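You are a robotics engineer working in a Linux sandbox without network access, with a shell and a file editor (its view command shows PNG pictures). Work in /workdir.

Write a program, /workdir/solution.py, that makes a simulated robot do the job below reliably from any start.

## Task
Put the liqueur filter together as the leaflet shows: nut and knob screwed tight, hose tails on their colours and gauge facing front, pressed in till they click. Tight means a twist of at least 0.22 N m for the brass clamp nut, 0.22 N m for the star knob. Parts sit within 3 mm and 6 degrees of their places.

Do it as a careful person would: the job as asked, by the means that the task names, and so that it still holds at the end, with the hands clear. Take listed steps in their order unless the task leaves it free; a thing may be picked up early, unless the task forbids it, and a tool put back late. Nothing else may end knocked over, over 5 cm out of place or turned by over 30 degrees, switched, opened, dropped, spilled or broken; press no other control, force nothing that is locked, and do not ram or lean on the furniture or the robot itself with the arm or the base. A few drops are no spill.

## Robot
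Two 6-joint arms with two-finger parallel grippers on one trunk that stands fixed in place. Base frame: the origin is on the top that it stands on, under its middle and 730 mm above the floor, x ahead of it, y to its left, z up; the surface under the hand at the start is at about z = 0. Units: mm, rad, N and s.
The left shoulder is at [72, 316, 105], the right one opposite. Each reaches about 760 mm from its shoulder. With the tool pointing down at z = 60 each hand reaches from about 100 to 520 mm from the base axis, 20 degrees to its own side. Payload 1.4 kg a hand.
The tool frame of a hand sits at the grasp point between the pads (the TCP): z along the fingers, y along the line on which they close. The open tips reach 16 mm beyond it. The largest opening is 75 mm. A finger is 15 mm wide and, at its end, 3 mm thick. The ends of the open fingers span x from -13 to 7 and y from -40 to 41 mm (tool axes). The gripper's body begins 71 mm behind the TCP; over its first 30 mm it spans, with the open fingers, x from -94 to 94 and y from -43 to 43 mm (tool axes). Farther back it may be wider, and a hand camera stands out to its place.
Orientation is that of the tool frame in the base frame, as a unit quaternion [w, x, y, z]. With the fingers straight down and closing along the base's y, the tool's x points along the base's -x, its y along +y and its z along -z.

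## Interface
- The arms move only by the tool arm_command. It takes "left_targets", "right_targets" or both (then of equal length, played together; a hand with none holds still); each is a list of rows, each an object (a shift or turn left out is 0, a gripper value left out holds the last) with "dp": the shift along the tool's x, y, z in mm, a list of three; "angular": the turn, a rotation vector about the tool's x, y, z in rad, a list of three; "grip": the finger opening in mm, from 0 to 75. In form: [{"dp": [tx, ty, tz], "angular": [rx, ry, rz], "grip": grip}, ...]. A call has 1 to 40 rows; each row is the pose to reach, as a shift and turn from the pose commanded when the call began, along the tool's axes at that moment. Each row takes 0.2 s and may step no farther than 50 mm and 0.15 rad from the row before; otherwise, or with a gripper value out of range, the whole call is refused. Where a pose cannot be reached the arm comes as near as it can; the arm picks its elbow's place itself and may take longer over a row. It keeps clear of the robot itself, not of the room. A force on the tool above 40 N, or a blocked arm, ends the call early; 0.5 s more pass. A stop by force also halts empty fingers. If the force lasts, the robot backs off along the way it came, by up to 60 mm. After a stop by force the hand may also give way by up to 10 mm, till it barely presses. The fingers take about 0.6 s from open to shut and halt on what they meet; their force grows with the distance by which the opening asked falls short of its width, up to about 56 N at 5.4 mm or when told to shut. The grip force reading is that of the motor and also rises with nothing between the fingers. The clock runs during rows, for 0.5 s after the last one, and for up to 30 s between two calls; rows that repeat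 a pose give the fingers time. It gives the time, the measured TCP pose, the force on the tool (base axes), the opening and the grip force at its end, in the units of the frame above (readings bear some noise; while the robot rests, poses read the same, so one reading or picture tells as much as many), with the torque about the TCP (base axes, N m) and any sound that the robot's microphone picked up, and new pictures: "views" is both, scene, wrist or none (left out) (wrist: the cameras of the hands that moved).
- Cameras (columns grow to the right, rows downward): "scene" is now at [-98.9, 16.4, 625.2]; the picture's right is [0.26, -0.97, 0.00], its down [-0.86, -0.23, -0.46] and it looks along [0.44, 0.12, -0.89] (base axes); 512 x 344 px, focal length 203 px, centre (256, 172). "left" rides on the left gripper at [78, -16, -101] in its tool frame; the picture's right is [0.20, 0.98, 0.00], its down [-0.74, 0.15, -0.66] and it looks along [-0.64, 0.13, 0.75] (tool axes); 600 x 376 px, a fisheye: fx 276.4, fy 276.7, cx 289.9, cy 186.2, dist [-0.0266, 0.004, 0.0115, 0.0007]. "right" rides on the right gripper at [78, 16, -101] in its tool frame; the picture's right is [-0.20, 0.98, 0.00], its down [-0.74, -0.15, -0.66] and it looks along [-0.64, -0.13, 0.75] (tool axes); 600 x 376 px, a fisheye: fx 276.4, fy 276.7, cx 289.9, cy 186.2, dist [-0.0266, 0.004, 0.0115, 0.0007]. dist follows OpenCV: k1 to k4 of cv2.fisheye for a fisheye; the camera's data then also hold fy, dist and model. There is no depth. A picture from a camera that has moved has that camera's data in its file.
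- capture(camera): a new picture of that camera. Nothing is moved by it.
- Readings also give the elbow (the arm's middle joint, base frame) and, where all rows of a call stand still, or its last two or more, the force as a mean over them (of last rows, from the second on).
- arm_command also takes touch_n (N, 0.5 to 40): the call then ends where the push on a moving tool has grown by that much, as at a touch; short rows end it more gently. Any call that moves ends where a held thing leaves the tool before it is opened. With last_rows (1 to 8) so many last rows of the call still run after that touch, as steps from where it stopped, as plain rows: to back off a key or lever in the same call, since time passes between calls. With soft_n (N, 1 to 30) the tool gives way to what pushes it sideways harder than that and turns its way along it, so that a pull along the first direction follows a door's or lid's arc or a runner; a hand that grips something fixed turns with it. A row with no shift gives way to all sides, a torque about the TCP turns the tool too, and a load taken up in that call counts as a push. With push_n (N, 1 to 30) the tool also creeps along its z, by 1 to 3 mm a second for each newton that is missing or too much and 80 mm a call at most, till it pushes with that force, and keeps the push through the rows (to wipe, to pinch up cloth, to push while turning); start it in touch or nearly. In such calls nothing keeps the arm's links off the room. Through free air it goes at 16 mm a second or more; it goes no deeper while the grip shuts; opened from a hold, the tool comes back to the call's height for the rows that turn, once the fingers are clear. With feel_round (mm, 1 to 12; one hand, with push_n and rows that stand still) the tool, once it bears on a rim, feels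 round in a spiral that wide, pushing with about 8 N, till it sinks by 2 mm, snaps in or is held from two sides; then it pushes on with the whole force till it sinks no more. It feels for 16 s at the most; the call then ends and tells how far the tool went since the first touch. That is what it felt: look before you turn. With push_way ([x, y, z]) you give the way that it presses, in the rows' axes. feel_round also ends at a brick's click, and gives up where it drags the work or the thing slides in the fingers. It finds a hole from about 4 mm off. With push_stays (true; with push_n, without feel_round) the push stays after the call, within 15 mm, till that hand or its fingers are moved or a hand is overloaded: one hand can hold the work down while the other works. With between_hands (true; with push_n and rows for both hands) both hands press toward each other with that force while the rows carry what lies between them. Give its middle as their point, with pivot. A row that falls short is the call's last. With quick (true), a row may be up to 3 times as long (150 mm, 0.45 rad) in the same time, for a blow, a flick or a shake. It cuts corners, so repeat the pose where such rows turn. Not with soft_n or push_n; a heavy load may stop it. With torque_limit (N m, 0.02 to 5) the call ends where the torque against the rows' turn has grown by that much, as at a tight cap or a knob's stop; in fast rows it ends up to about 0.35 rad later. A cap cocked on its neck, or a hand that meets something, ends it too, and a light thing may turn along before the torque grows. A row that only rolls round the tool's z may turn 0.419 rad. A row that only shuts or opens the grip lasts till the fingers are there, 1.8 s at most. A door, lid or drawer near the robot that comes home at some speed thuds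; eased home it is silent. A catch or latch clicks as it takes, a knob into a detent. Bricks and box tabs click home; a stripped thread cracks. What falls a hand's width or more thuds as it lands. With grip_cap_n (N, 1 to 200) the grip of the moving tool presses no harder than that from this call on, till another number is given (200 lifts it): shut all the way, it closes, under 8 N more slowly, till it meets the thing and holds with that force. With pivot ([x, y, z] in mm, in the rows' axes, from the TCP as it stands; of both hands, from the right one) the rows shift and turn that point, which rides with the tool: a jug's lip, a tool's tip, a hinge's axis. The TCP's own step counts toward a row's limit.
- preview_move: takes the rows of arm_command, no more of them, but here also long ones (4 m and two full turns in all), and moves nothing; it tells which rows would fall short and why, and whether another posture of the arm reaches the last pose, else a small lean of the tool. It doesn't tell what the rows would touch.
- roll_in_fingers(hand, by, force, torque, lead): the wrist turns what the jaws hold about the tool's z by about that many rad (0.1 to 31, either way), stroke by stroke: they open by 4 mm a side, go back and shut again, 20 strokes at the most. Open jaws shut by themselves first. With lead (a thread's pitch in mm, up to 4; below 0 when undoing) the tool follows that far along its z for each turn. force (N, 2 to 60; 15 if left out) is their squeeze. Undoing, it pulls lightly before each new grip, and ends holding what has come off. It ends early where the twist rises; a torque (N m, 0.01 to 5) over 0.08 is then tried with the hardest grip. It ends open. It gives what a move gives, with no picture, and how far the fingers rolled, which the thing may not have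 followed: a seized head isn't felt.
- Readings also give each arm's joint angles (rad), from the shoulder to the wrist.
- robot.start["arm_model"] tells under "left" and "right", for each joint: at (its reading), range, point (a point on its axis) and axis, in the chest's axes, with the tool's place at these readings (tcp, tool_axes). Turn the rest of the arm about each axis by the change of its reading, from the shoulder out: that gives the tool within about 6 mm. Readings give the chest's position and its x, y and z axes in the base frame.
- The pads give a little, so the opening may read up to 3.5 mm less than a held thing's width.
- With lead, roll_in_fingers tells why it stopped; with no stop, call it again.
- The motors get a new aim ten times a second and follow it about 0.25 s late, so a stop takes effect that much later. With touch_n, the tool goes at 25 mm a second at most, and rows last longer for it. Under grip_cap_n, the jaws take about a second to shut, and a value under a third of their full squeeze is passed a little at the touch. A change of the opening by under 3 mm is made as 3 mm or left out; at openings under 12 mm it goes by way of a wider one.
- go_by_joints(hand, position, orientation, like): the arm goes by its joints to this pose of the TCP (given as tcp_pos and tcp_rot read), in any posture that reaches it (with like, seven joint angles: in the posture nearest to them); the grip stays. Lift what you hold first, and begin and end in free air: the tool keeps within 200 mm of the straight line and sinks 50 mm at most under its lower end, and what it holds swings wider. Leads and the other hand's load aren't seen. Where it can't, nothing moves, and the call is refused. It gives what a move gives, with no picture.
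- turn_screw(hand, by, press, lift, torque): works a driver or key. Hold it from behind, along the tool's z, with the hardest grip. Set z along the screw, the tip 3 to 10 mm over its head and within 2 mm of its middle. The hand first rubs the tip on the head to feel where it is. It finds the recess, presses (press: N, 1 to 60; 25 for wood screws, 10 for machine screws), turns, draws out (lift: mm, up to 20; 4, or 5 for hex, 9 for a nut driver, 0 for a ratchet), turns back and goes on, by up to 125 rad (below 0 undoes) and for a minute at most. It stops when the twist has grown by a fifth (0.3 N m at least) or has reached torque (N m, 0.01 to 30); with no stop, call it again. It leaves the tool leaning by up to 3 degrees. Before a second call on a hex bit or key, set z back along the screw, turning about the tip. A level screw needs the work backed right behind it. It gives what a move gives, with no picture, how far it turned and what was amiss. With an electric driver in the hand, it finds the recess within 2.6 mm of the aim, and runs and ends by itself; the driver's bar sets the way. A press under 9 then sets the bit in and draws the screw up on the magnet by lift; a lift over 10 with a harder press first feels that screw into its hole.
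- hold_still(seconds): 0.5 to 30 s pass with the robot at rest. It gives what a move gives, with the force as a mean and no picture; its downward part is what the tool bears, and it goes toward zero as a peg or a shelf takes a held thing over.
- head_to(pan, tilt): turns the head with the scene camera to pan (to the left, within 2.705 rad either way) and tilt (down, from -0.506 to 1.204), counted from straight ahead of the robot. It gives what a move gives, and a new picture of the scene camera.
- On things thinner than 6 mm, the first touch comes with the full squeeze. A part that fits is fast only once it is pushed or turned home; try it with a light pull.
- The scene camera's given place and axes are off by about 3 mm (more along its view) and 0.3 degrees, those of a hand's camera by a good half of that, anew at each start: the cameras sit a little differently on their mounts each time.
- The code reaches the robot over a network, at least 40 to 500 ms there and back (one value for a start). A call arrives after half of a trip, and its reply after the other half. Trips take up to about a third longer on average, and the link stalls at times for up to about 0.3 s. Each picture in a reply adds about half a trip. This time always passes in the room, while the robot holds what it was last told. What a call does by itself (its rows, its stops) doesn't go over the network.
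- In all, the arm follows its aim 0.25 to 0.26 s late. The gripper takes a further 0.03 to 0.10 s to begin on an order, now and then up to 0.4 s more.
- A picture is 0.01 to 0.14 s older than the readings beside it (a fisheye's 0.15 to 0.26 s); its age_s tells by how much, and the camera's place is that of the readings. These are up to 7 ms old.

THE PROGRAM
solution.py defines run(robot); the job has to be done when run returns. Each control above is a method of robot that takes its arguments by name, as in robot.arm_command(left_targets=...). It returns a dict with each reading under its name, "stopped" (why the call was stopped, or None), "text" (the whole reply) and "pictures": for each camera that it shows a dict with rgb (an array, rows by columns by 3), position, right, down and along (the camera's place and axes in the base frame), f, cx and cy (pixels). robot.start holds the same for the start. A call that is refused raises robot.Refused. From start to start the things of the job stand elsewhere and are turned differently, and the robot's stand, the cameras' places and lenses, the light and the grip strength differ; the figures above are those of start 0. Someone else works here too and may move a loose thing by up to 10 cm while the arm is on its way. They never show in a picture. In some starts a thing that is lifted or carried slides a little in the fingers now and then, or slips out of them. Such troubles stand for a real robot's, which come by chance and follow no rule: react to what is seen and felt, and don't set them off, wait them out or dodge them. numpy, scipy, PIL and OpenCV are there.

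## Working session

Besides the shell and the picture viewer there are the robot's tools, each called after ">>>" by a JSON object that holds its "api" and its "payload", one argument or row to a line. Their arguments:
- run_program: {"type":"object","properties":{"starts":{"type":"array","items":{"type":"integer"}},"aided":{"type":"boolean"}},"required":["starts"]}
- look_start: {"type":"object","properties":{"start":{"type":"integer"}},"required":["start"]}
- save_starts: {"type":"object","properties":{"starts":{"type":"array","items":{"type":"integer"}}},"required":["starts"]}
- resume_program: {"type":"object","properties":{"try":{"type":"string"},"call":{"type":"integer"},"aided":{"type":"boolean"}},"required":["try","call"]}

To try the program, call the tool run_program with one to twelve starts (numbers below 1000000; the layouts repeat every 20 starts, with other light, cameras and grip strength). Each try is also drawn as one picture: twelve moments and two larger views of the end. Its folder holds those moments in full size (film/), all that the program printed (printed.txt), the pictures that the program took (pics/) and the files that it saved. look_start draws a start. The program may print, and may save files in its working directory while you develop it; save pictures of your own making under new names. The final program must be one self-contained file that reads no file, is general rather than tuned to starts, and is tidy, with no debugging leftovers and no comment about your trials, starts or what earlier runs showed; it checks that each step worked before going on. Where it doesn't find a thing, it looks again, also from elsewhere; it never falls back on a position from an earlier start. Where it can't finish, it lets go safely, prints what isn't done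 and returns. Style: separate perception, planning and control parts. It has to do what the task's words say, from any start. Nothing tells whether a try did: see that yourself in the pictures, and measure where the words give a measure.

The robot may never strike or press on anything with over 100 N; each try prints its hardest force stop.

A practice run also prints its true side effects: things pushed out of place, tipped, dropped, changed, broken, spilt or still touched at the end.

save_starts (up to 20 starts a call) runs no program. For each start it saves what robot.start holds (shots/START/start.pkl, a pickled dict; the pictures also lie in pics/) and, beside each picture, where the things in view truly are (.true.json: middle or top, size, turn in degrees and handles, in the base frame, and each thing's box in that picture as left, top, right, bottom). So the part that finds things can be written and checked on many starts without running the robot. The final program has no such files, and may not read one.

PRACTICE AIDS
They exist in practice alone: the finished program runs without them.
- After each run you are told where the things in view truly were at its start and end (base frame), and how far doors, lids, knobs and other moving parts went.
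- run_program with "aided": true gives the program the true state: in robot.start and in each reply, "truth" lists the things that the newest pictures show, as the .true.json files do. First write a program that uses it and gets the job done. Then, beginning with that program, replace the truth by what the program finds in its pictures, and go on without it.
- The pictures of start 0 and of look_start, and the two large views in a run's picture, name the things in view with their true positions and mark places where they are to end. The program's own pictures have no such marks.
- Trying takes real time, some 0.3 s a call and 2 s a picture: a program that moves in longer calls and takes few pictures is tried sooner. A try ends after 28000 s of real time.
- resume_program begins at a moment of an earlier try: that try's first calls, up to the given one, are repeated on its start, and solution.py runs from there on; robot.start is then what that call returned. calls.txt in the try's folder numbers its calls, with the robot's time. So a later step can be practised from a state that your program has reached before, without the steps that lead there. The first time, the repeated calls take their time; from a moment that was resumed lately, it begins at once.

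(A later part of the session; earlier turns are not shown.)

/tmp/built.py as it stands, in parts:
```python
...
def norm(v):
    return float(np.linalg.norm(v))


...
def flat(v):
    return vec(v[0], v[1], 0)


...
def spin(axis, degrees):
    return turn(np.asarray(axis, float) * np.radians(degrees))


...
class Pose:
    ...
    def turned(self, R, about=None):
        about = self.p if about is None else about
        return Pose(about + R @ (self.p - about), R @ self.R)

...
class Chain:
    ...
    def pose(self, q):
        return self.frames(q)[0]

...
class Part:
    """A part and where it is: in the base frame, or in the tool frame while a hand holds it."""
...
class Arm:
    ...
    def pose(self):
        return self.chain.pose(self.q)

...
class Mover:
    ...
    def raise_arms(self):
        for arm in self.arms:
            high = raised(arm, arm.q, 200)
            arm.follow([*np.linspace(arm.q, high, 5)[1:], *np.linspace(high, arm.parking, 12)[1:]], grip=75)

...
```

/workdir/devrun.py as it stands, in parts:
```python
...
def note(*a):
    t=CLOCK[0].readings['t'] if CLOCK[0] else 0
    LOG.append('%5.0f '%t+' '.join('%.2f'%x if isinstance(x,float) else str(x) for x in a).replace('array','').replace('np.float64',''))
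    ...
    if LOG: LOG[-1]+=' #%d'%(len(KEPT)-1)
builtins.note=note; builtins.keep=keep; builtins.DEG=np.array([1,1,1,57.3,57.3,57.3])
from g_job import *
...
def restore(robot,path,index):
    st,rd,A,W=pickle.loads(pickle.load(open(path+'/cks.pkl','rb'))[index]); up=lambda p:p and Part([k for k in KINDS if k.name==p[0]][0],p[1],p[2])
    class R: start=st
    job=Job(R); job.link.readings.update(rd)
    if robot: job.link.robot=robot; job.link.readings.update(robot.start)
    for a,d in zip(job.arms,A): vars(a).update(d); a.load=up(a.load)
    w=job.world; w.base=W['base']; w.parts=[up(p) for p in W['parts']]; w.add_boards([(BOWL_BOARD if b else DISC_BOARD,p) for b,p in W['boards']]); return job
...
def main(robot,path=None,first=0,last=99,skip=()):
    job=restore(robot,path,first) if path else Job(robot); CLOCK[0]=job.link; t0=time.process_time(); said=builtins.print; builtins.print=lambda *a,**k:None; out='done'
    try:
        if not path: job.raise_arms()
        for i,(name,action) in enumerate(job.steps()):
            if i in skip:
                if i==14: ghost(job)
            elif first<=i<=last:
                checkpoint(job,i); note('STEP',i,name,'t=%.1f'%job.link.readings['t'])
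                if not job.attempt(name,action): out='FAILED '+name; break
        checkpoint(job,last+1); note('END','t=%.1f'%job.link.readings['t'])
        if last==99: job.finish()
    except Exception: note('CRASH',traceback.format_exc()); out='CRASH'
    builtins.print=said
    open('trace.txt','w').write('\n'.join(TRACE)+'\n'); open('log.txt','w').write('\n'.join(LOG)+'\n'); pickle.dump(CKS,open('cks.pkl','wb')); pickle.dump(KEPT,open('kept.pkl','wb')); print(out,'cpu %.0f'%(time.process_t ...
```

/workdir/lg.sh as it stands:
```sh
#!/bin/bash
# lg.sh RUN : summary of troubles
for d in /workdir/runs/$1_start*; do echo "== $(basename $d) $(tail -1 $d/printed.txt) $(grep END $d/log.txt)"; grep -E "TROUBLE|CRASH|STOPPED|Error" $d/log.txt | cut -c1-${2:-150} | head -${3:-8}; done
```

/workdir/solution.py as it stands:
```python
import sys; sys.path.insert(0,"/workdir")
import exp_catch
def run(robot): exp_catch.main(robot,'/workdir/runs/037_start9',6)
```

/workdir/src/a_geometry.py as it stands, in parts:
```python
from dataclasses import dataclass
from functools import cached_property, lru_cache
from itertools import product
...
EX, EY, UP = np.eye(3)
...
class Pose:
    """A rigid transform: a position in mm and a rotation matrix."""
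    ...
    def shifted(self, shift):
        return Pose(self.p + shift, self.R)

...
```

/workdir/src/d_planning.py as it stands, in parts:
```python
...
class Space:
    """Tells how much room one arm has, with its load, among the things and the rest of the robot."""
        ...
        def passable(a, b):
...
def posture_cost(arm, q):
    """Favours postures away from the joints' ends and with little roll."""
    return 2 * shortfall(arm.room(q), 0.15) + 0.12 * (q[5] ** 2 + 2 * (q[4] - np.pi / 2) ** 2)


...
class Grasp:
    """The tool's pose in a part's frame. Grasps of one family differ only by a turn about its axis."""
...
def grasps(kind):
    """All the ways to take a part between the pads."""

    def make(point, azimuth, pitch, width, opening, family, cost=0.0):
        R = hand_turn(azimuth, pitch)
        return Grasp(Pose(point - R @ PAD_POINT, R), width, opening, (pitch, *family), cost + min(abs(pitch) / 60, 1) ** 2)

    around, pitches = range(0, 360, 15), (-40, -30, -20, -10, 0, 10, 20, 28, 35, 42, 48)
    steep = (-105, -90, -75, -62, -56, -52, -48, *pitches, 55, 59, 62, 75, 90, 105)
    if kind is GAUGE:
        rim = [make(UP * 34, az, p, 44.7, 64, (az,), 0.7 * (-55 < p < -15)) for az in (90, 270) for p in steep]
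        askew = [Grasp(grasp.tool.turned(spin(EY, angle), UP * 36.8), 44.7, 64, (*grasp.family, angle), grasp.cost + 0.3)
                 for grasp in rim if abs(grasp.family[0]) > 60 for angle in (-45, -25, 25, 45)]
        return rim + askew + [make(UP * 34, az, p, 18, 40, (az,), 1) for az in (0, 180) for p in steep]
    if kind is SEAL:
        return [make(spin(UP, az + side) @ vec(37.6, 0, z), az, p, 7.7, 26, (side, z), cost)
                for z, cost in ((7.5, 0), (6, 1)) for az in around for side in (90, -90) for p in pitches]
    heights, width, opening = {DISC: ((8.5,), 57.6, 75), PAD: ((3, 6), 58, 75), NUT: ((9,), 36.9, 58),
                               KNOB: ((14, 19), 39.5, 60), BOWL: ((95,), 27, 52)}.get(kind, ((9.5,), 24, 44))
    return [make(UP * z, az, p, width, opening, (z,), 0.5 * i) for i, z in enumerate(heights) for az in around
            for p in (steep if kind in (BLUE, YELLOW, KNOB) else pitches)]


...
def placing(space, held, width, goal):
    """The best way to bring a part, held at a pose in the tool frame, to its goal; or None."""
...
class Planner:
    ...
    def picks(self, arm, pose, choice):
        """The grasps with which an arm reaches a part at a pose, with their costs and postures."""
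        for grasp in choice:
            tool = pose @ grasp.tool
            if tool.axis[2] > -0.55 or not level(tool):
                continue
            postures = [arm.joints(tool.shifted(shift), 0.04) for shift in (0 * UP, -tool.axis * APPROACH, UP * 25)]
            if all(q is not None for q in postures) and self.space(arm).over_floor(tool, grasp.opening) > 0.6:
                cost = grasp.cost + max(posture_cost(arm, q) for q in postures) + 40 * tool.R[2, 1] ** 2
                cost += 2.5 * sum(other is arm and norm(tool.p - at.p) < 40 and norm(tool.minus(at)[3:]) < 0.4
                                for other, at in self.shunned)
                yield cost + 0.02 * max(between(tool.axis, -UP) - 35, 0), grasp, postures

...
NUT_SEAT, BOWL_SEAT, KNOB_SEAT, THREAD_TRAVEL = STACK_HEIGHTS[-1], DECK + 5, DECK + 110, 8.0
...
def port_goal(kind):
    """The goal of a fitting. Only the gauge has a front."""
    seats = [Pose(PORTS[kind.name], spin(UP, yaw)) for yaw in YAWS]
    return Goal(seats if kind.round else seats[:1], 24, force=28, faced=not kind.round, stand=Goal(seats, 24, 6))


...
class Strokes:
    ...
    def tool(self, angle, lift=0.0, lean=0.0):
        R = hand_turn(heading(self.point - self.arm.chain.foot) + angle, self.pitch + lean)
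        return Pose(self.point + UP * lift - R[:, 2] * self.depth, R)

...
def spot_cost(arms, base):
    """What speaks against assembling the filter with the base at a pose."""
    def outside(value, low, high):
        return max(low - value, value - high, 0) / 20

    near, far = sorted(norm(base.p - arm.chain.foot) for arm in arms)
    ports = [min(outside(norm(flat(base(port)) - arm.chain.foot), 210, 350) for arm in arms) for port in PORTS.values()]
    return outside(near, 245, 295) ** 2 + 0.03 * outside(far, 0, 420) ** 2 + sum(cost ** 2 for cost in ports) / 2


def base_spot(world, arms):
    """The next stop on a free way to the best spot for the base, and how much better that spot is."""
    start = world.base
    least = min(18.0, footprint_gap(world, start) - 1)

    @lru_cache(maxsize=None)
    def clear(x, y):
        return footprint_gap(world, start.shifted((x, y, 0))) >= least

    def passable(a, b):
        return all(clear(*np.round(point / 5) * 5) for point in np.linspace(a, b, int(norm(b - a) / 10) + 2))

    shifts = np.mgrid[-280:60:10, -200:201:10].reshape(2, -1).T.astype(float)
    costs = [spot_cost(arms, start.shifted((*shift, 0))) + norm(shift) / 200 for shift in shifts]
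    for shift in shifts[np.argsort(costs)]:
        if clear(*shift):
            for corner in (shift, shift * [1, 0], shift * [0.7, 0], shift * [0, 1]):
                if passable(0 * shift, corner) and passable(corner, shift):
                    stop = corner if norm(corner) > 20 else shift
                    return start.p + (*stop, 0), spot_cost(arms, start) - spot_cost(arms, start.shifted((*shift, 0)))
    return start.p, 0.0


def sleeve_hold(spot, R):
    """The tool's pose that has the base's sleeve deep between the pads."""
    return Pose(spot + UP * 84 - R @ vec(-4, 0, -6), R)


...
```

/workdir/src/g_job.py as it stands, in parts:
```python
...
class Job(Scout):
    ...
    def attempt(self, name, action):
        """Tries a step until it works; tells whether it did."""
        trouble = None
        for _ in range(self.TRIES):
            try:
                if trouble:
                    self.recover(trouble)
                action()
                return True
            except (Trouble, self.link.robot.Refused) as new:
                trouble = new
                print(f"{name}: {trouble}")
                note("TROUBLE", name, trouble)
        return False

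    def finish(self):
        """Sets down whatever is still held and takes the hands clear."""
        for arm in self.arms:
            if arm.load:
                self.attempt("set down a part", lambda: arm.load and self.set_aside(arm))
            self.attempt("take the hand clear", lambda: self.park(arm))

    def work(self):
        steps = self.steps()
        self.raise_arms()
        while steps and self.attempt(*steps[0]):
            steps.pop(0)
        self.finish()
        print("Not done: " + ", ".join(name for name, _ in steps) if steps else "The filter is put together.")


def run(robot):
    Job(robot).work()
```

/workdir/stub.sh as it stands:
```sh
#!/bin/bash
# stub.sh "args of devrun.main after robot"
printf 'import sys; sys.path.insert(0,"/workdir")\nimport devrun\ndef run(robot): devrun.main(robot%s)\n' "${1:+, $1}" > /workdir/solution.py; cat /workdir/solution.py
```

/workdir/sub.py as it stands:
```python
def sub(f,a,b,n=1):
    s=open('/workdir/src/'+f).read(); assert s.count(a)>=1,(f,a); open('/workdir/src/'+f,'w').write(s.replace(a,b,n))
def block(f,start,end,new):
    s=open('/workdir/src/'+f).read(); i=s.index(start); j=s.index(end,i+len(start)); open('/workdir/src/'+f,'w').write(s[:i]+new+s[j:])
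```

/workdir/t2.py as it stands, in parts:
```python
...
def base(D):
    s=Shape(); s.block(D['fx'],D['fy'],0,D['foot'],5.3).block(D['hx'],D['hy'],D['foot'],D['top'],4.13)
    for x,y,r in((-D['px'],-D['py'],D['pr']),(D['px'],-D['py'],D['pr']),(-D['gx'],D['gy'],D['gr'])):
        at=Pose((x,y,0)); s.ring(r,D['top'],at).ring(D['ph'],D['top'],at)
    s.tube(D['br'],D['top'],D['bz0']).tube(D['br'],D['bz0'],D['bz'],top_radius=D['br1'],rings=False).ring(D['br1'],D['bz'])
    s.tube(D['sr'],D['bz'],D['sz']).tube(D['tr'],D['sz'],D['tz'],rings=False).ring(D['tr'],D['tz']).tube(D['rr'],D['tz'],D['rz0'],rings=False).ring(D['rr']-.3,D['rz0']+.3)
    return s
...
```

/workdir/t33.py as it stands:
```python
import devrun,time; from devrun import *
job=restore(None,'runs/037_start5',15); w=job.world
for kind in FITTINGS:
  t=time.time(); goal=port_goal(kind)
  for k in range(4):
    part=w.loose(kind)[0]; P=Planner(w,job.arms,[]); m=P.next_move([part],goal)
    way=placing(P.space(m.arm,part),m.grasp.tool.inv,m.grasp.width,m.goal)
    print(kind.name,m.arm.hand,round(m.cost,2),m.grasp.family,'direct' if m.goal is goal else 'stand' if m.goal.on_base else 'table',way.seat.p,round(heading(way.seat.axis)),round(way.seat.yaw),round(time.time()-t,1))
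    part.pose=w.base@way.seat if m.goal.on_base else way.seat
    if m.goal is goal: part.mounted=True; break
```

```bash
cd /workdir && cat > e1.py <<'EOF'
from sub import *
block('d_planning.py',"        askew = [Grasp(","        return rim + askew",'''        askew = [Grasp(grasp.tool.turned(spin(EY, angle), UP * 36.8), 44.7, 64, (*grasp.family, angle), grasp.cost + 0.3)
                 for grasp in rim for angle in ((-45, -25, 25, 45) if abs(grasp.family[0]) > 50 else (-15, -8, 8, 15))]
''')
sub('d_planning.py',"""                cost = grasp.cost + max(posture_cost(arm, q) for q in postures) + 40 * tool.R[2, 1] ** 2
""","""                slant = min(abs(tool.R[2, 1]), abs(tool.R[2, 1] - grasp.tool.R[2, 1] * (pose.tilt < 10)))
                cost = grasp.cost + max(posture_cost(arm, q) for q in postures) + 40 * slant ** 2
""")
block('d_planning.py',"    ports = [min(outside(","def base_spot",'''    ports = [flat(base(port)) for port in PORTS.values()]
    reach = sum(min(outside(norm(port - arm.chain.foot), 210, 350) for arm in arms) ** 2 for port in ports) / 2
    cramped = sum(outside(norm(port), 120, np.inf) ** 2 for port in ports) * 3
    return outside(near, 245, 295) ** 2 + 0.03 * outside(far, 0, 420) ** 2 + reach + cramped


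''')
EOF
python3 e1.py; python3 t33.py; cat > t37.py <<'EOF'
import devrun,time; from devrun import *
for r in ('037_start0','037_start5','037_start9','037_start13'):
    job=restore(None,'runs/'+r,1); w=job.world; s,g=base_spot(w,job.arms); print(r,w.base.p,w.base.yaw,s,g)
    job=restore(None,'runs/'+r,2); w=job.world; s,g=base_spot(w,job.arms); print(r,w.base.p,w.base.yaw,s,g)
EOF
python3 t37.py
```

```text
gauge right 8.53 (59, 90) stand [-80.  28.  40.] 0 -75 0.5
gauge right 6.46 (55, 90) table [284.9 108.    9.3] -50 -140 14.1
gauge right 2.89 (55, 90) stand [-80.  28.  40.] 0 -75 14.5
gauge right 6.46 (55, 90) table [284.9 108.    9.3] -50 -140 27.6
blue tail right 6.76 (105, 9.5) table [389.2 -27.7  11.9] 140 140 4.1
blue tail right 3.29 (-56, 9.5) stand [-80. -24.  40.] 0 105 4.7
blue tail right 4.15 (0, 9.5) direct [-80. -24.  40.] 0 105 6.8
yellow tail right 2.87 (0, 9.5) direct [ 80. -24.  40.] 0 -60 1.3
037_start0 [302.5 153.7   0. ] -97.59752829722859 [272.5 133.7   0. ] 0.36197761656470295
037_start0 [302.5 153.7   0. ] -97.59752829722859 [272.5 133.7   0. ] 0.36197761656470295
037_start5 [407.9  -5.1   0. ] 78.43566513677777 [167.9  -5.1   0. ] 88.48312586745556
037_start5 [169.7 -16.8   0. ] 38.91415091714212 [179.7 -36.8   0. ] 3.113009447026217
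037_start9 [351.7  -3.8   0. ] -87.90669494799698 [151.7 -13.8   0. ] 33.98538527074921
037_start9 [165.3 -10.    0. ] -89.87946593210111 [145.3 -10.    0. ] 0.19869191341000925
037_start13 [ 394.8 -188.     0. ] 95.06766715411823 [ 294.8 -168.     0. ] 9.690249890825806
037_start13 [ 309.5 -176.2    0. ] 104.40181401953735 [ 289.5 -176.2    0. ] 0.12966955430071048
```

```bash
cd /workdir && cat > e2.py <<'EOF'
from sub import *
block('d_planning.py',"def base_spot","    least = min(18.0",'''def pressable(world, arms, base):
    """Whether the hands could press in all the fittings if the filter stood at a pose."""
    ahead = copy(world)
    ahead.base = base
    ahead.parts = [Part(kind, base @ Pose(UP * height), True) for kind, height in ((BOWL, BOWL_SEAT), (KNOB, KNOB_SEAT))]
    spaces = [Space(ahead, arm, other_parked=True) for arm in arms]
    for kind in FITTINGS:
        choice = {grasp.family: grasp for grasp in grasps(kind) if grasp.cost < 0.6}.values()
        if not any(placing(space, grasp.tool.inv, grasp.width, port_goal(kind)) for grasp in choice for space in spaces):
            return False
    return True


def base_spot(world, arms):
    """The next stop on a free way to the best spot for the base, and how much better that spot is."""
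    start = world.base
''')
block('d_planning.py',"    for shift in shifts[np.argsort(costs)]:","def sleeve_hold",'''    present = spot_cost(arms, start) + 20 * (not pressable(world, arms, start))
    for shift in shifts[np.argsort(costs)]:
        spot = start.shifted((*shift, 0))
        if spot_cost(arms, spot) > present:
            break
        bends = (shift, shift * [1, 0], shift * [0.7, 0], shift * [0, 1]) if clear(*shift) else ()
        bend = next((bend for bend in bends if passable(0 * shift, bend) and passable(bend, shift)), None)
        if bend is not None and pressable(world, arms, spot):
            return start.p + (*(bend if norm(bend) > 20 else shift), 0), present - spot_cost(arms, spot)
    return start.p, 0.0


''')
sub('a_geometry.py',"from dataclasses import dataclass\n","from copy import copy\nfrom dataclasses import dataclass\n")
EOF
python3 e2.py; time python3 t37.py
```

```text
037_start0 [302.5 153.7   0. ] -97.59752829722859 [272.5 133.7   0. ] 0.36197761656470295
037_start0 [302.5 153.7   0. ] -97.59752829722859 [272.5 133.7   0. ] 0.36197761656470295
037_start5 [407.9  -5.1   0. ] 78.43566513677777 [167.9  -5.1   0. ] 88.48312586745556
037_start5 [169.7 -16.8   0. ] 38.91415091714212 [179.7 -36.8   0. ] 3.113009447026217
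037_start9 [351.7  -3.8   0. ] -87.90669494799698 [151.7 -13.8   0. ] 33.98538527074921
037_start9 [165.3 -10.    0. ] -89.87946593210111 [145.3 -10.    0. ] 0.19869191341000925
037_start13 [ 394.8 -188.     0. ] 95.06766715411823 [ 294.8 -168.     0. ] 9.690249890825806
037_start13 [ 309.5 -176.2    0. ] 104.40181401953735 [ 289.5 -176.2    0. ] 0.12966955430071048
real	0m3.123s
user	0m3.279s
sys	0m0.016s
```

```bash
cd /workdir && cat > e3.py <<'EOF'
from sub import *
sub('g_job.py',"""            except (Trouble, self.link.robot.Refused) as new:
                trouble = new
                print(f"{name}: {trouble}")
                note("TROUBLE", name, trouble)
""","""            except Exception as new:
                trouble = new
                print(f"{name}: {trouble}")
                note("TROUBLE", name, trouble if isinstance(trouble, Trouble) else "CRASH " + TB())
""")
block('g_job.py',"    def work(self):","def run(robot)",'''    def work(self):
        """Goes through the steps. The last ones, for the fittings, do not depend on each other."""
        steps, undone = self.steps(), []
        self.raise_arms()
        for i, (name, action) in enumerate(steps):
            blocked = i - len(undone) < len(steps) - len(FITTINGS) and undone
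            if blocked or not self.attempt(name, action):
                undone.append(name)
        self.finish()
        print("Not done: " + ", ".join(undone) if undone else "The filter is put together.")


''')
EOF
python3 e3.py; sed -i 's/builtins.note=note;/builtins.TB=traceback.format_exc; builtins.note=note;/' devrun.py; sed -i "s/if not job.attempt(name,action): out='FAILED '+name; break/if not job.attempt(name,action):\n                    out='FAILED '+name\n                    if i<15: break/" devrun.py; tail -18 devrun.py; ./stub.sh "skip=range(2,15)"
```

```text
    for k,z in ((BOWL,BOWL_SEAT),(KNOB,KNOB_SEAT)): w.parts.append(Part(k,w.base@Pose(UP*z),True))
def main(robot,path=None,first=0,last=99,skip=()):
    job=restore(robot,path,first) if path else Job(robot); CLOCK[0]=job.link; t0=time.process_time(); said=builtins.print; builtins.print=lambda *a,**k:None; out='done'
    try:
        if not path: job.raise_arms()
        for i,(name,action) in enumerate(job.steps()):
            if i in skip:
                if i==14: ghost(job)
            elif first<=i<=last:
                checkpoint(job,i); note('STEP',i,name,'t=%.1f'%job.link.readings['t'])
                if not job.attempt(name,action):
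                    out='FAILED '+name
                    if i<15: break
        checkpoint(job,last+1); note('END','t=%.1f'%job.link.readings['t'])
        if last==99: job.finish()
    except Exception: note('CRASH',traceback.format_exc()); out='CRASH'
    builtins.print=said
    open('trace.txt','w').write('\n'.join(TRACE)+'\n'); open('log.txt','w').write('\n'.join(LOG)+'\n'); pickle.dump(CKS,open('cks.pkl','wb')); pickle.dump(KEPT,open('kept.pkl','wb')); print(out,'cpu %.0f'%(time.process_time()-t0))
import sys; sys.path.insert(0,"/workdir")
import devrun
def run(robot): devrun.main(robot, skip=range(2,15))
```

>>> {"api": "run_program", "payload": {
  "starts": [104,107,119,116,105,100],
  "aided": true
}}

```text
start 104: the program ran to its end; ended at 307 s after 124 calls; force stops 0; side effects: fl gauge is still touched; picture: runs/042_start104/film.png
truly, at the start (base frame, mm): filter base middle [358.0, 9.0, 81.0], turned -172.0 degrees; drain disc middle [409.0, 407.0, 13.0], turned 90.0 degrees; filter pad middle [325.0, 381.0, 18.0], turned 91.0 degrees; drain disc middle [402.0, 292.0, 13.0], turned 91.0 degrees; filter pad middle [327.0, 291.0, 18.0], turned 91.0 degrees; drain disc middle [404.0, 202.0, 13.0], turned 91.0 degrees; filter pad middle [329.0, 201.0, 18.0], turned 91.0 degrees; drain disc middle [224.0, 403.0, 13.0], turned 9.0 degrees; bowl seal middle [383.0, -218.0, 19.0], turned 90.0 degrees; filter bowl middle [370.0, -423.0, 59.0], turned 177.0 degrees; brass clamp nut middle [252.0, 289.0, 15.0], turned 91.0 degrees; star knob middle [246.0, 168.0, 21.0], turned -154.0 degrees; blue hose tail middle [284.0, -115.0, 12.0], turned -121.0 degrees; yellow hose tail middle [241.0, -289.0, 20.0], turned 0.0 degrees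; pressure gauge middle [268.0, -351.0, 44.0], turned -90.0 degrees; disc board middle [327.0, 291.0, 11.0], turned -89.0 degrees
truly, at the end (base frame, mm): filter base middle [230.0, 42.0, 81.0], turned -161.0 degrees; drain disc middle [409.0, 407.0, 13.0], turned 90.0 degrees; filter pad middle [325.0, 381.0, 18.0], turned 91.0 degrees; drain disc middle [402.0, 292.0, 13.0], turned 91.0 degrees; filter pad middle [327.0, 291.0, 18.0], turned 91.0 degrees; drain disc middle [404.0, 202.0, 13.0], turned 91.0 degrees; filter pad middle [329.0, 201.0, 18.0], turned 91.0 degrees; drain disc middle [224.0, 403.0, 13.0], turned 9.0 degrees; bowl seal middle [383.0, -218.0, 19.0], turned 90.0 degrees; filter bowl middle [370.0, -423.0, 59.0], turned 177.0 degrees; brass clamp nut middle [252.0, 289.0, 15.0], turned 91.0 degrees; star knob middle [246.0, 168.0, 21.0], turned -154.0 degrees; blue hose tail middle [284.0, -115.0, 12.0], turned -121.0 degrees; yellow hose tail middle [241.0, -289.0, 20.0], turned 0.0 degrees; pressure gauge middle [289.0, -399.0, 188.0], turned -112.0 degrees; bowl board middle [353.0, -281.0, 10.0], turned -90.0 degrees
FAILED press in the yellow tail cpu 109

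start 107: the program ran to its end; ended at 550 s after 97 calls; force stops 0; side effects: none; picture: runs/042_start107/film.png
truly, at the start (base frame, mm): filter base middle [354.0, -78.0, 81.0], turned -91.0 degrees; drain disc middle [404.0, 320.0, 13.0], turned 87.0 degrees; filter pad middle [326.0, 279.0, 18.0], turned 90.0 degrees; drain disc middle [401.0, 189.0, 13.0], turned 90.0 degrees; filter pad middle [326.0, 189.0, 18.0], turned 90.0 degrees; drain disc middle [401.0, 99.0, 13.0], turned 90.0 degrees; filter pad middle [326.0, 99.0, 18.0], turned 90.0 degrees; drain disc middle [83.0, 155.0, 5.0], turned 173.0 degrees; bowl seal middle [385.0, -334.0, 19.0], turned 85.0 degrees; filter bowl middle [462.0, -463.0, 60.0], turned -1.0 degrees; brass clamp nut middle [256.0, 161.0, 15.0], turned -136.0 degrees; star knob middle [251.0, 99.0, 21.0], turned 90.0 degrees; blue hose tail middle [261.0, -241.0, 12.0], turned 127.0 degrees; yellow hose tail middle [264.0, -386.0, 33.0], turned -95.0 degrees; pressure gauge middle [204.0, -430.0, 20.0], turned -5.0 degrees; bowl board middle [349.0, -393.0, 10.0], turned -95.0 degrees
truly, at the end (base frame, mm): filter base middle [271.0, -94.0, 81.0], turned -94.0 degrees; drain disc middle [404.0, 320.0, 13.0], turned 87.0 degrees; filter pad middle [326.0, 279.0, 18.0], turned 90.0 degrees; drain disc middle [401.0, 189.0, 13.0], turned 90.0 degrees; filter pad middle [326.0, 189.0, 18.0], turned 90.0 degrees; drain disc middle [401.0, 99.0, 13.0], turned 90.0 degrees; filter pad middle [326.0, 99.0, 18.0], turned 90.0 degrees; drain disc middle [83.0, 155.0, 5.0], turned 173.0 degrees; bowl seal middle [385.0, -334.0, 19.0], turned 85.0 degrees; filter bowl middle [462.0, -463.0, 60.0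], turned -1.0 degrees; brass clamp nut middle [256.0, 161.0, 15.0], turned -136.0 degrees; star knob middle [251.0, 99.0, 21.0], turned 90.0 degrees; blue hose tail middle [261.0, -241.0, 12.0], turned 127.0 degrees; yellow hose tail middle [240.0, -172.0, 53.0], turned -55.0 degrees; pressure gauge middle [204.0, -430.0, 20.0], turned -5.0 degrees; bowl board middle [349.0, -393.0, 10.0], turned -95.0 degrees
FAILED press in the blue tail cpu 340

start 119: the program ran to its end; ended at 969 s after 313 calls; force stops 0; side effects: none; picture: runs/042_start119/film.png
truly, at the start (base frame, mm): filter base middle [301.0, 168.0, 81.0], turned 1.0 degrees; drain disc middle [352.0, 539.0, 13.0], turned 92.0 degrees; filter pad middle [277.0, 536.0, 18.0], turned 92.0 degrees; drain disc middle [355.0, 449.0, 13.0], turned 92.0 degrees; filter pad middle [281.0, 446.0, 18.0], turned 92.0 degrees; drain disc middle [383.0, 336.0, 13.0], turned -2.0 degrees; filter pad middle [284.0, 356.0, 18.0], turned 92.0 degrees; drain disc middle [28.0, 513.0, 5.0], turned 134.0 degrees; bowl seal middle [333.0, -68.0, 19.0], turned 90.0 degrees; filter bowl middle [414.0, -268.0, 58.0], turned 32.0 degrees; brass clamp nut middle [206.0, 443.0, 15.0], turned 92.0 degrees; star knob middle [209.0, 353.0, 21.0], turned 92.0 degrees; blue hose tail middle [209.0, -14.0, 20.0], turned -29.0 degrees; yellow hose tail middle [218.0, -131.0, 33.0], turned -90.0 degrees; pressure gauge middle [245.0, -265.0, 16.0], turned -17.0 degrees; disc board middle [281.0, 446.0, 11.0], turned -88.0 degrees
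truly, at the end (base frame, mm): filter base middle [245.0, 111.0, 81.0], turned 3.0 degrees; drain disc middle [352.0, 539.0, 13.0], turned 92.0 degrees; filter pad middle [277.0, 536.0, 18.0], turned 92.0 degrees; drain disc middle [355.0, 449.0, 13.0], turned 92.0 degrees; filter pad middle [281.0, 446.0, 18.0], turned 92.0 degrees; drain disc middle [383.0, 336.0, 13.0], turned -2.0 degrees; filter pad middle [284.0, 356.0, 18.0], turned 92.0 degrees; drain disc middle [28.0, 513.0, 5.0], turned 134.0 degrees; bowl seal middle [333.0, -69.0, 19.0], turned 90.0 degrees; filter bowl middle [414.0, -268.0, 58.0], turned 32.0 degrees; brass clamp nut middle [206.0, 443.0, 15.0], turned 92.0 degrees; star knob middle [209.0, 353.0, 21.0], turned 92.0 degrees; blue hose tail middle [167.0, 83.0, 59.0], turned -117.0 degrees; yellow hose tail middle [327.0, 92.0, 53.0], turned 123.0 degrees; pressure gauge middle [164.0, 134.0, 64.0], turned 3.0 degrees; disc board middle [281.0, 446.0, 11.0], turned -88.0 degrees
FAILED press in the blue tail cpu 173

start 116: the program ran to its end; ended at 386 s after 95 calls; force stops 0; side effects: none; picture: runs/042_start116/film.png
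truly, at the start (base frame, mm): filter base middle [342.0, -195.0, 81.0], turned 45.0 degrees; drain disc middle [346.0, 286.0, 5.0], turned -49.0 degrees; filter pad middle [337.0, 194.0, 18.0], turned 90.0 degrees; drain disc middle [411.0, 104.0, 13.0], turned 90.0 degrees; filter pad middle [336.0, 104.0, 18.0], turned 90.0 degrees; drain disc middle [411.0, 14.0, 13.0], turned 90.0 degrees; filter pad middle [336.0, 14.0, 18.0], turned 90.0 degrees; drain disc middle [120.0, 64.0, 5.0], turned 171.0 degrees; bowl seal middle [361.0, -425.0, 19.0], turned 92.0 degrees; filter bowl middle [406.0, -599.0, 60.0], turned 41.0 degrees; brass clamp nut middle [261.0, 104.0, 15.0], turned 90.0 degrees; star knob middle [261.0, 14.0, 21.0], turned 90.0 degrees; blue hose tail middle [242.0, -375.0, 20.0], turned 0.0 degrees; yellow hose tail middle [248.0, -492.0, 33.0], turned -88.0 degrees; pressure gauge middle [251.0, -562.0, 44.0], turned -88.0 degrees; filter leaflet middle [613.0, -250.0, 133.0], turned -93.0 degrees
truly, at the end (base frame, mm): filter base middle [327.0, -189.0, 81.0], turned 45.0 degrees; drain disc middle [346.0, 286.0, 5.0], turned -49.0 degrees; filter pad middle [337.0, 194.0, 18.0], turned 90.0 degrees; drain disc middle [411.0, 104.0, 13.0], turned 90.0 degrees; filter pad middle [336.0, 104.0, 18.0], turned 90.0 degrees; drain disc middle [411.0, 14.0, 13.0], turned 90.0 degrees; filter pad middle [336.0, 14.0, 18.0], turned 90.0 degrees; drain disc middle [120.0, 64.0, 5.0], turned 171.0 degrees; bowl seal middle [361.0, -425.0, 19.0], turned 92.0 degrees; filter bowl middle [406.0, -599.0, 60.0], turned 41.0 degrees; brass clamp nut middle [261.0, 104.0, 15.0], turned 90.0 degrees; star knob middle [261.0, 14.0, 21.0], turned 90.0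 degrees; blue hose tail middle [243.0, -385.0, 20.0], turned -89.0 degrees; yellow hose tail middle [400.0, -149.0, 53.0], turned -28.0 degrees; pressure gauge middle [250.0, -226.0, 64.0], turned 45.0 degrees; bowl board middle [333.0, -488.0, 10.0], turned -88.0 degrees
FAILED press in the blue tail cpu 121

start 105: the program ran to its end; ended at 1494 s after 484 calls; force stops 2, the hardest at 41 N; side effects: none; picture: runs/042_start105/film.png
truly, at the start (base frame, mm): filter base middle [407.0, -4.0, 81.0], turned 78.0 degrees; drain disc middle [401.0, 379.0, 13.0], turned 90.0 degrees; filter pad middle [326.0, 379.0, 18.0], turned 90.0 degrees; drain disc middle [401.0, 289.0, 13.0], turned 90.0 degrees; filter pad middle [326.0, 289.0, 18.0], turned 90.0 degrees; drain disc middle [412.0, 208.0, 13.0], turned -55.0 degrees; filter pad middle [326.0, 199.0, 18.0], turned 90.0 degrees; drain disc middle [213.0, 402.0, 12.0], turned -79.0 degrees; bowl seal middle [392.0, -238.0, 19.0], turned 86.0 degrees; filter bowl middle [446.0, -406.0, 60.0], turned -98.0 degrees; brass clamp nut middle [251.0, 289.0, 15.0], turned 90.0 degrees; star knob middle [244.0, 167.0, 21.0], turned 161.0 degrees; blue hose tail middle [274.0, -173.0, 20.0], turned 33.0 degrees; yellow hose tail middle [272.0, -292.0, 33.0], turned -94.0 degrees; pressure gauge middle [219.0, -306.0, 17.0], turned 22.0 degrees; bowl board middle [357.0, -298.0, 10.0], turned -94.0 degrees
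truly, at the end (base frame, mm): filter base middle [179.0, -24.0, 81.0], turned 42.0 degrees; drain disc middle [401.0, 379.0, 13.0], turned 90.0 degrees; filter pad middle [326.0, 379.0, 18.0], turned 90.0 degrees; drain disc middle [401.0, 289.0, 13.0], turned 90.0 degrees; filter pad middle [326.0, 289.0, 18.0], turned 90.0 degrees; drain disc middle [412.0, 208.0, 13.0], turned -55.0 degrees; filter pad middle [326.0, 199.0, 18.0], turned 90.0 degrees; drain disc middle [213.0, 402.0, 12.0], turned -79.0 degrees; bowl seal middle [392.0, -238.0, 19.0], turned 86.0 degrees; filter bowl middle [446.0, -406.0, 60.0], turned -98.0 degrees; brass clamp nut middle [251.0, 289.0, 15.0], turned 90.0 degrees; star knob middle [244.0, 167.0, 21.0], turned 161.0 degrees; blue hose tail middle [135.0, -95.0, 58.0], turned -4.0 degrees; yellow hose tail middle [254.0, 11.0, 53.0], turned -113.0 degrees; pressure gauge middle [429.0, -81.0, 9.0], turned 120.0 degrees; bowl board middle [357.0, -298.0, 10.0], turned -94.0 degrees
FAILED press in the blue tail cpu 254

start 100: the program ran to its end; ended at 384 s after 118 calls; force stops 0; side effects: fl blue is still touched; picture: runs/042_start100/film.png
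truly, at the start (base frame, mm): filter base middle [303.0, 155.0, 81.0], turned -98.0 degrees; drain disc middle [362.0, 519.0, 13.0], turned 88.0 degrees; filter pad middle [287.0, 522.0, 18.0], turned 88.0 degrees; drain disc middle [358.0, 430.0, 13.0], turned 88.0 degrees; filter pad middle [284.0, 432.0, 18.0], turned 88.0 degrees; drain disc middle [355.0, 340.0, 13.0], turned 88.0 degrees; filter pad middle [280.0, 343.0, 18.0], turned 88.0 degrees; drain disc middle [56.0, 467.0, 5.0], turned -107.0 degrees; bowl seal middle [322.0, -73.0, 19.0], turned 94.0 degrees; filter bowl middle [395.0, -250.0, 60.0], turned -129.0 degrees; brass clamp nut middle [209.0, 435.0, 15.0], turned 88.0 degrees; star knob middle [205.0, 345.0, 21.0], turned 88.0 degrees; blue hose tail middle [207.0, -73.0, 33.0], turned -86.0 degrees; yellow hose tail middle [211.0, -143.0, 33.0], turned -86.0 degrees; pressure gauge middle [216.0, -212.0, 44.0], turned -86.0 degrees; disc board middle [284.0, 432.0, 11.0], turned -92.0 degrees
truly, at the end (base frame, mm): filter base middle [303.0, 155.0, 81.0], turned -98.0 degrees; drain disc middle [362.0, 519.0, 13.0], turned 88.0 degrees; filter pad middle [287.0, 522.0, 18.0], turned 88.0 degrees; drain disc middle [358.0, 430.0, 13.0], turned 88.0 degrees; filter pad middle [284.0, 432.0, 18.0], turned 88.0 degrees; drain disc middle [355.0, 340.0, 13.0], turned 88.0 degrees; filter pad middle [280.0, 343.0, 18.0], turned 88.0 degrees; drain disc middle [56.0, 467.0, 5.0], turned -107.0 degrees; bowl seal middle [322.0, -73.0, 19.0], turned 94.0 degrees; filter bowl middle [396.0, -250.0, 60.0], turned -129.0 degrees; brass clamp nut middle [209.0, 435.0, 15.0], turned 88.0 degrees; star knob middle [205.0, 345.0, 21.0], turned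 88.0 degrees; blue hose tail middle [202.0, 461.0, 196.0], turned 33.0 degrees; yellow hose tail middle [212.0, -143.0, 33.0], turned -86.0 degrees; pressure gauge middle [435.0, 215.0, 9.0], turned 0.0 degrees; disc board middle [284.0, 432.0, 11.0], turned -92.0 degrees
FAILED press in the yellow tail cpu 189
```

```bash
cd /workdir; ./lg.sh 042 170 14
```

```text
== 042_start100 FAILED press in the yellow tail cpu 189   355 END t=354.8
  106 TROUBLE press in the gauge the fingers missed the gauge
  126 TROUBLE press in the gauge the fingers missed the gauge
  182 TROUBLE press in the gauge the gauge is not as it was
  187 TROUBLE press in the gauge no hand can bring the gauge to its place
  201 TROUBLE press in the gauge no hand can bring the gauge to its place
  215 TROUBLE press in the gauge no hand can bring the gauge to its place
  229 TROUBLE press in the gauge no hand can bring the gauge to its place
  243 TROUBLE press in the gauge no hand can bring the gauge to its place
  257 TROUBLE press in the gauge no hand can bring the gauge to its place
  291 TROUBLE press in the blue tail the blue tail cannot be put down as it is held
  300 TROUBLE press in the blue tail the blue tail cannot be put down as it is held
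  304 TROUBLE press in the blue tail the blue tail cannot be put down as it is held
  307 TROUBLE press in the blue tail the blue tail cannot be put down as it is held
  311 TROUBLE press in the blue tail the blue tail cannot be put down as it is held
== 042_start104 FAILED press in the yellow tail cpu 109   279 END t=278.7
  130 STOPPED stopped in row 9 (left hand): the held thing left the tool; the commanded pose is now the measured one
  193 TROUBLE press in the gauge the gauge cannot be put down as it is held
  198 TROUBLE press in the gauge the gauge cannot be put down as it is held
  201 TROUBLE press in the gauge the gauge cannot be put down as it is held
  205 TROUBLE press in the gauge the gauge cannot be put down as it is held
  208 TROUBLE press in the gauge the gauge cannot be put down as it is held
  212 TROUBLE press in the gauge the gauge cannot be put down as it is held
  215 TROUBLE press in the gauge the gauge cannot be put down as it is held
  219 TROUBLE press in the gauge the gauge cannot be put down as it is held
  222 TROUBLE press in the gauge the gauge cannot be put down as it is held
  222 TROUBLE press in the blue tail the gauge cannot be put down as it is held
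  226 TROUBLE press in the blue tail the gauge cannot be put down as it is held
  229 TROUBLE press in the blue tail the gauge cannot be put down as it is held
  233 TROUBLE press in the blue tail the gauge cannot be put down as it is held
== 042_start105 FAILED press in the blue tail cpu 254  1490 END t=1489.6
  155 STOPPED stopped in row 6 (right hand): the force on the tool passed its limit at 41 N (the readings are from after the stop); the commanded pose is now the me
  185 STOPPED stopped in row 6 (left hand): the force on the tool passed its limit at 40 N (the readings are from after the stop); the commanded pose is now the mea
  270 TROUBLE press in the gauge the fingers missed the gauge
  355 TROUBLE press in the gauge there is no free way for the arm
  404 TROUBLE press in the gauge there is no free way for the arm
  451 TROUBLE press in the gauge there is no free way for the arm
  498 STOPPED stopped in row 6 (right hand): the held thing left the tool; the commanded pose is now the measured one
  499 TROUBLE press in the gauge the gauge did not come up with the hand
  534 TROUBLE press in the gauge there is no free way for the arm
  579 TROUBLE press in the gauge there is no free way for the arm
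  623 TROUBLE press in the gauge there is no free way for the arm
  666 TROUBLE press in the gauge there is no free way for the arm
  702 TROUBLE press in the blue tail the blue tail cannot be put down as it is held
  775 TROUBLE press in the blue tail the blue tail is gone from where it was
== 042_start107 FAILED press in the blue tail cpu 340   546 END t=546.2
  205 TROUBLE press in the gauge no hand can bring the gauge to its place
  228 TROUBLE press in the gauge no hand can bring the gauge to its place
  251 TROUBLE press in the gauge no hand can bring the gauge to its place
  273 TROUBLE press in the gauge no hand can bring the gauge to its place
  295 TROUBLE press in the gauge no hand can bring the gauge to its place
  316 TROUBLE press in the gauge no hand can bring the gauge to its place
  338 TROUBLE press in the gauge no hand can bring the gauge to its place
  360 TROUBLE press in the gauge no hand can bring the gauge to its place
  381 TROUBLE press in the gauge no hand can bring the gauge to its place
  381 TROUBLE press in the blue tail no hand can bring the blue tail to its place
  410 TROUBLE press in the blue tail no hand can bring the blue tail to its place
  420 TROUBLE press in the blue tail no hand can bring the blue tail to its place
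  430 TROUBLE press in the blue tail no hand can bring the blue tail to its place
  440 TROUBLE press in the blue tail no hand can bring the blue tail to its place
== 042_start116 FAILED press in the blue tail cpu 121   382 END t=381.6
  240 TROUBLE press in the blue tail no hand can bring the blue tail to its place
  254 TROUBLE press in the blue tail no hand can bring the blue tail to its place
  263 TROUBLE press in the blue tail no hand can bring the blue tail to its place
  272 TROUBLE press in the blue tail no hand can bring the blue tail to its place
  280 TROUBLE press in the blue tail no hand can bring the blue tail to its place
  290 TROUBLE press in the blue tail no hand can bring the blue tail to its place
  298 TROUBLE press in the blue tail no hand can bring the blue tail to its place
  307 TROUBLE press in the blue tail no hand can bring the blue tail to its place
  316 TROUBLE press in the blue tail no hand can bring the blue tail to its place
== 042_start119 FAILED press in the blue tail cpu 173   965 END t=965.3
  231 TROUBLE press in the gauge there is no free way for the arm
  312 TROUBLE press in the gauge there is no free way for the arm
  327 TROUBLE press in the gauge the right arm was stopped on its way
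  496 TROUBLE press in the blue tail the blue tail is gone from where it was
  552 TROUBLE press in the blue tail the blue tail is nowhere to be seen
  605 TROUBLE press in the blue tail the blue tail is nowhere to be seen
  654 TROUBLE press in the blue tail the blue tail is nowhere to be seen
  703 TROUBLE press in the blue tail the blue tail is nowhere to be seen
  752 TROUBLE press in the blue tail the blue tail is nowhere to be seen
  802 TROUBLE press in the blue tail the blue tail is nowhere to be seen
  851 TROUBLE press in the blue tail the blue tail is nowhere to be seen
  900 TROUBLE press in the blue tail the blue tail is nowhere to be seen
```

```bash
cd /workdir && sed -n '/STEP 15/,$p' runs/042_start100/log.txt | cut -c1-170 | head -80; cat show.py
```

```text
   61 STEP 15 press in the gauge t=60.8
   61 plan gauge [ 215.9 -214.5   40.5] left 2.76 (10, 90, -15) direct
   99 see gauge 0.86 0.83 1.00 [ 2.9 -3.3  8.1 -0.1  0.  -0.8] #17
  101 see gauge 0.87 0.83 1.00 [ 1.6 -0.4 -0.2  0.   0.   0.3] #18
  103 at [-12.8  12.8  39.4  -0.4  -0.3   0.1]
  103 width 63.90 0.00
  106 TROUBLE press in the gauge the fingers missed the gauge
  113 located 0.62 [308.1 154.2   0. ] -97.59
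  113 plan gauge [ 220.4 -218.1   48.4] left 4.86 (10, 90, -15) direct
  120 see gauge 0.88 0.83 1.00 [-1.5  0.2 -0.2 -0.  -0.  -0.1] #19
  122 see gauge 0.88 0.83 1.00 [ 0.6  0.2 -0.3 -0.  -0.   0.1] #20
  124 at [-9.8 14.1 55.6  0.1 -0.1  0.1]
  124 width 63.90 0.00
  126 TROUBLE press in the gauge the fingers missed the gauge
  133 located 0.62 [308.2 154.2   0. ] -97.49
  133 plan gauge [ 219.6 -217.8   47.9] left 2.86 (35, 0) stand
  143 see gauge 0.84 0.78 1.00 [ 0.9 -5.6 -0.5  0.1 -0.4  1.3] #21
  147 see gauge 0.77 0.71 1.00 [ 0.   1.2  1.2 -0.  -0.   1.8] #22
  152 at [ 0.7  0.9  0.9  0.  -0.   0.1]
  154 width 17.70 26.00
  156 load 0.90 0.49 [-23.7   2.3   4.3  -2.  -40.3  -1.6] #23
  165 load 0.90 0.49 [ 0.1  0.1  0.1 -0.2  0.4  0.2] #24
  165 base 0.73 0.22 [-1.9 -1.9  0.8 -0.2 -0.1 -0.1] #25
  169 load 0.89 0.49 [ 0.3  0.1 -0.1 -0.2  0.2  0.3] #26
  169 base 0.76 0.19 [ 0.   0.6  0.9 -0.2 -0.3 -0.1] #27
  169 off [-0.8 -0.2 -1.   0.3  0.7 -0.1]
  173 load 0.88 0.49 [ 0.1 -0.1  0.   0.   0.2  0.2] #28
  173 base 0.73 0.20 [-0.2  0.3  1.1 -0.3 -0.1 -0.3] #29
  173 off [ 0.7 -0.   0.2  0.  -0.2 -0. ]
  173    TRUE lined gauge [ 8.3 -6.8 86. ] tilt 37 yaw 131 [44.0, 128.0]
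  179 entered 2.20
  182    TRUE let go gauge [ 94.3 -14.2 -57.5] tilt 90 yaw 98 [0.0, 18.0]
  182 see gauge 0.58 0.64 0.42 [104.8  48.1 -21.   55.9 -65.9  68.1] #30
  182 TROUBLE press in the gauge the gauge is not as it was
  187 located 0.63 [308.1 154.3   0. ] -97.56
  187 TROUBLE press in the gauge no hand can bring the gauge to its place
  201 located 0.62 [308.2 154.3   0. ] -97.55
  201 TROUBLE press in the gauge no hand can bring the gauge to its place
  215 located 0.63 [308.1 154.3   0. ] -97.56
  215 TROUBLE press in the gauge no hand can bring the gauge to its place
  229 located 0.63 [308.1 154.4   0. ] -97.54
  229 TROUBLE press in the gauge no hand can bring the gauge to its place
  243 located 0.63 [308.1 154.4   0. ] -97.54
  243 TROUBLE press in the gauge no hand can bring the gauge to its place
  257 located 0.62 [308.1 154.3   0. ] -97.53
  257 TROUBLE press in the gauge no hand can bring the gauge to its place
  257 STEP 16 press in the blue tail t=257.1
  257 plan blue tail [208.4 -74.8  31.4] left 3.54 (10, 9.5) direct
  279 see blue tail 0.90 0.96 1.00 [ 1.9 -4.2  1.8 -0.   0.1  0. ] #31
  283 see blue tail 0.84 0.83 1.00 [-0.7  0.9  2.1 -0.   0.   0. ] #32
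  288 at [-0.6 -1.  -0.  -0.2  0.1 -0.1]
  289 width 22.40 28.10
  291 load 0.81 0.65 [ 0.3 -0.1 -0.7  1.1  0.2 -0.2] #33
  291 TROUBLE press in the blue tail the blue tail cannot be put down as it is held
  300 located 0.62 [308.2 154.4   0. ] -97.56
  300 TROUBLE press in the blue tail the blue tail cannot be put down as it is held
  304 located 0.62 [308.1 154.3   0. ] -97.53
  304 TROUBLE press in the blue tail the blue tail cannot be put down as it is held
  307 located 0.63 [308.  154.4   0. ] -97.51
  307 TROUBLE press in the blue tail the blue tail cannot be put down as it is held
  311 located 0.62 [308.2 154.3   0. ] -97.59
  311 TROUBLE press in the blue tail the blue tail cannot be put down as it is held
  315 located 0.62 [308.1 154.3   0. ] -97.56
  315 TROUBLE press in the blue tail the blue tail cannot be put down as it is held
  318 located 0.63 [308.1 154.4   0. ] -97.52
  318 TROUBLE press in the blue tail the blue tail cannot be put down as it is held
  322 located 0.62 [308.2 154.4   0. ] -97.55
  322 TROUBLE press in the blue tail the blue tail cannot be put down as it is held
  326 located 0.62 [308.1 154.3   0. ] -97.51
  326 TROUBLE press in the blue tail the blue tail cannot be put down as it is held
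  326 STEP 17 press in the yellow tail t=325.9
  326 TROUBLE press in the yellow tail the blue tail cannot be put down as it is held
  330 located 0.63 [308.2 154.2   0. ] -97.53
  330 TROUBLE press in the yellow tail the blue tail cannot be put down as it is held
  333 located 0.62 [308.1 154.4   0. ] -97.50
  333 TROUBLE press in the yellow tail the blue tail cannot be put down as it is held
  337 located 0.62 [308.1 154.3   0. ] -97.53
  337 TROUBLE press in the yellow tail the blue tail cannot be put down as it is held
  341 located 0.63 [308.  154.4   0. ] -97.54
  341 TROUBLE press in the yellow tail the blue tail cannot be put down as it is held
"""show.py RUN pics [cols size crop]: sheet of kept pictures with overlays"""
import sys,glob,pickle,cv2,numpy as np; sys.path.insert(0,"/workdir/src")
from dev import sheet
def show(specs,cols=4,size=400,R=None,marks=True):
    ims=[]
    for spec in specs.split('+'):
        run,idx=spec.split(':'); d=sorted(glob.glob(f'/workdir/runs/{run.replace("s","_start")}'))[-1]; K=pickle.load(open(d+'/kept.pkl','rb'))
        for i in (range(len(K)) if idx=='all' else [j for a in idx.split(',') for j in (range(int(a.split('-')[0]),min(len(K),int(a.split('-')[-1])+1)))]):
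            _,tag,P,_,U=K[i][:5]; rgb=cv2.imdecode(P['rgb'],1); A=np.vstack(U) if U and sum(map(len,U)) else None
            c=(A.min(0)+A.max(0))/2 if A is not None else np.array([290,200.]); r=R or (max(50,(A.max(0)-A.min(0)).max()*.8) if A is not None else 190)
            k=size/2/r; M=np.array([[k,0,size/2-k*c[0]],[0,k,size/2-k*c[1]]]); im=cv2.warpAffine(rgb,M,(size,size),flags=cv2.INTER_CUBIC)
            if A is not None and marks:
                for u in A[::2]*k+M[:,2]: cv2.circle(im,tuple((u*4).round().astype(int)),3,(255,0,255),-1,cv2.LINE_AA,2)
            cv2.putText(im,f'{run}:{i} {tag}',(3,14),0,.45,(255,255,0),1,cv2.LINE_AA); ims.append(im)
    sheet(ims,min(cols,len(ims)),'/workdir/v/a.png')
if __name__=='__main__':
    a=sys.argv[1:]; show(a[0],*[int(x) for x in a[1:]])
```

```bash
cd /workdir && awk '$2>95 && $2<127' runs/042_start100/trace.txt | cut -c1-330; python3 show.py 042s100:21-24,28,30 3 400
```

```text
23 99.2 arm_ l n39  -> p[ 212.2 -179.8  115.5] w63.9 g0 F[-1.   3.  -0.9] T[0.02, 0.02, -0.04]  
24 100.3 arm_ l n19  -> p[ 215.5 -180.7  106.3] w63.9 g0 F[-1.3  1.8 -0.7] T[0.06, -0.01, 0.0]  {'left hand out of reach, approached as far as the arm can': 'row 2 (row 2: the arm would meet the other arm; short by 5.0 mm and 0.0 rad)'}
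25 101.1 go_b l n0  -> p[ 215.2 -180.7  106.5] w63.9 g0 F[-0.7  2.6 -1.3] T[-0.03, -0.04, 0.01]  
26 102.4 arm_ l n25  -> p[ 215.7 -184.3  102. ] w63.9 g0 F[-0.9  2.5 -0.6] T[-0.01, -0.01, 0.01]  {'left hand out of reach, approached as far as the arm can': 'row 3 (row 3: the arm would meet the other arm; short by 12.0 mm and 0.035 rad)'}
27 103.1 go_b l n0  -> p[ 215.9 -184.3  102.3] w63.9 g0 F[ 0.7 -0.9  1. ] T[0.01, 0.0, -0.02]  
28 103.9 arm_ l n1  -> p[ 215.9 -184.3  102.2] w63.9 g0 F[ 0.7 -0.7  1.1] T[0.04, 0.03, 0.02]  
29 105.9 arm_ l n7  -> p[ 206.8 -175.7  144.8] w63.9 g0 F[ 0.3 -0.8  0.8] T[0.02, 0.02, 0.0]  
30 111.9 arm_ l n26  -> p[214.2 446.5 199.8] w63.9 g0 F[2.3 1.2 1.1] T[0.0, 0.02, 0.01]  
32 120.4 arm_ l n27  -> p[ 215.6 -182.   123.8] w63.9 g0 F[-1.2  4.5 -1.7] T[-0.01, 0.01, -0.01]  
33 121.2 arm_ l n19  -> p[ 217.4 -182.   122.6] w63.9 g0 F[ 0.3 -1.3  0.2] T[0.06, -0.01, -0.03]  {'left hand out of reach, approached as far as the arm can': 'row 1 (row 1: the arm would meet the other arm; short by 4.0 mm and 0.017 rad)'}
34 122.0 go_b l n0  -> p[ 216.5 -182.4  121.9] w63.9 g0 F[ 1.1 -2.2  1.3] T[0.01, 0.03, 0.0]  
35 123.2 arm_ l n27  -> p[ 218.  -182.1  116.8] w63.9 g0 F[-2.4  6.1 -2.6] T[-0.03, -0.03, -0.01]  {'left hand out of reach, approached as far as the arm can': 'row 2 (row 2: the arm would meet the other arm; short by 6.0 mm and 0.0 rad)'}
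36 123.9 go_b l n0  -> p[ 218.  -182.8  118.2] w63.9 g0 F[ 0.2 -1.7  0.6] T[0.0, 0.03, -0.01]  
37 124.7 arm_ l n1  -> p[ 217.5 -181.4  114.6] w63.9 g0 F[ 0.5 -3.7  1.5] T[-0.02, 0.05, 0.01]  
38 126.5 arm_ l n6  -> p[ 200.1 -160.1  144.9] w63.9 g0 F[ 1.6 -2.9  0.2] T[-0.03, -0.02, -0.01]  
```

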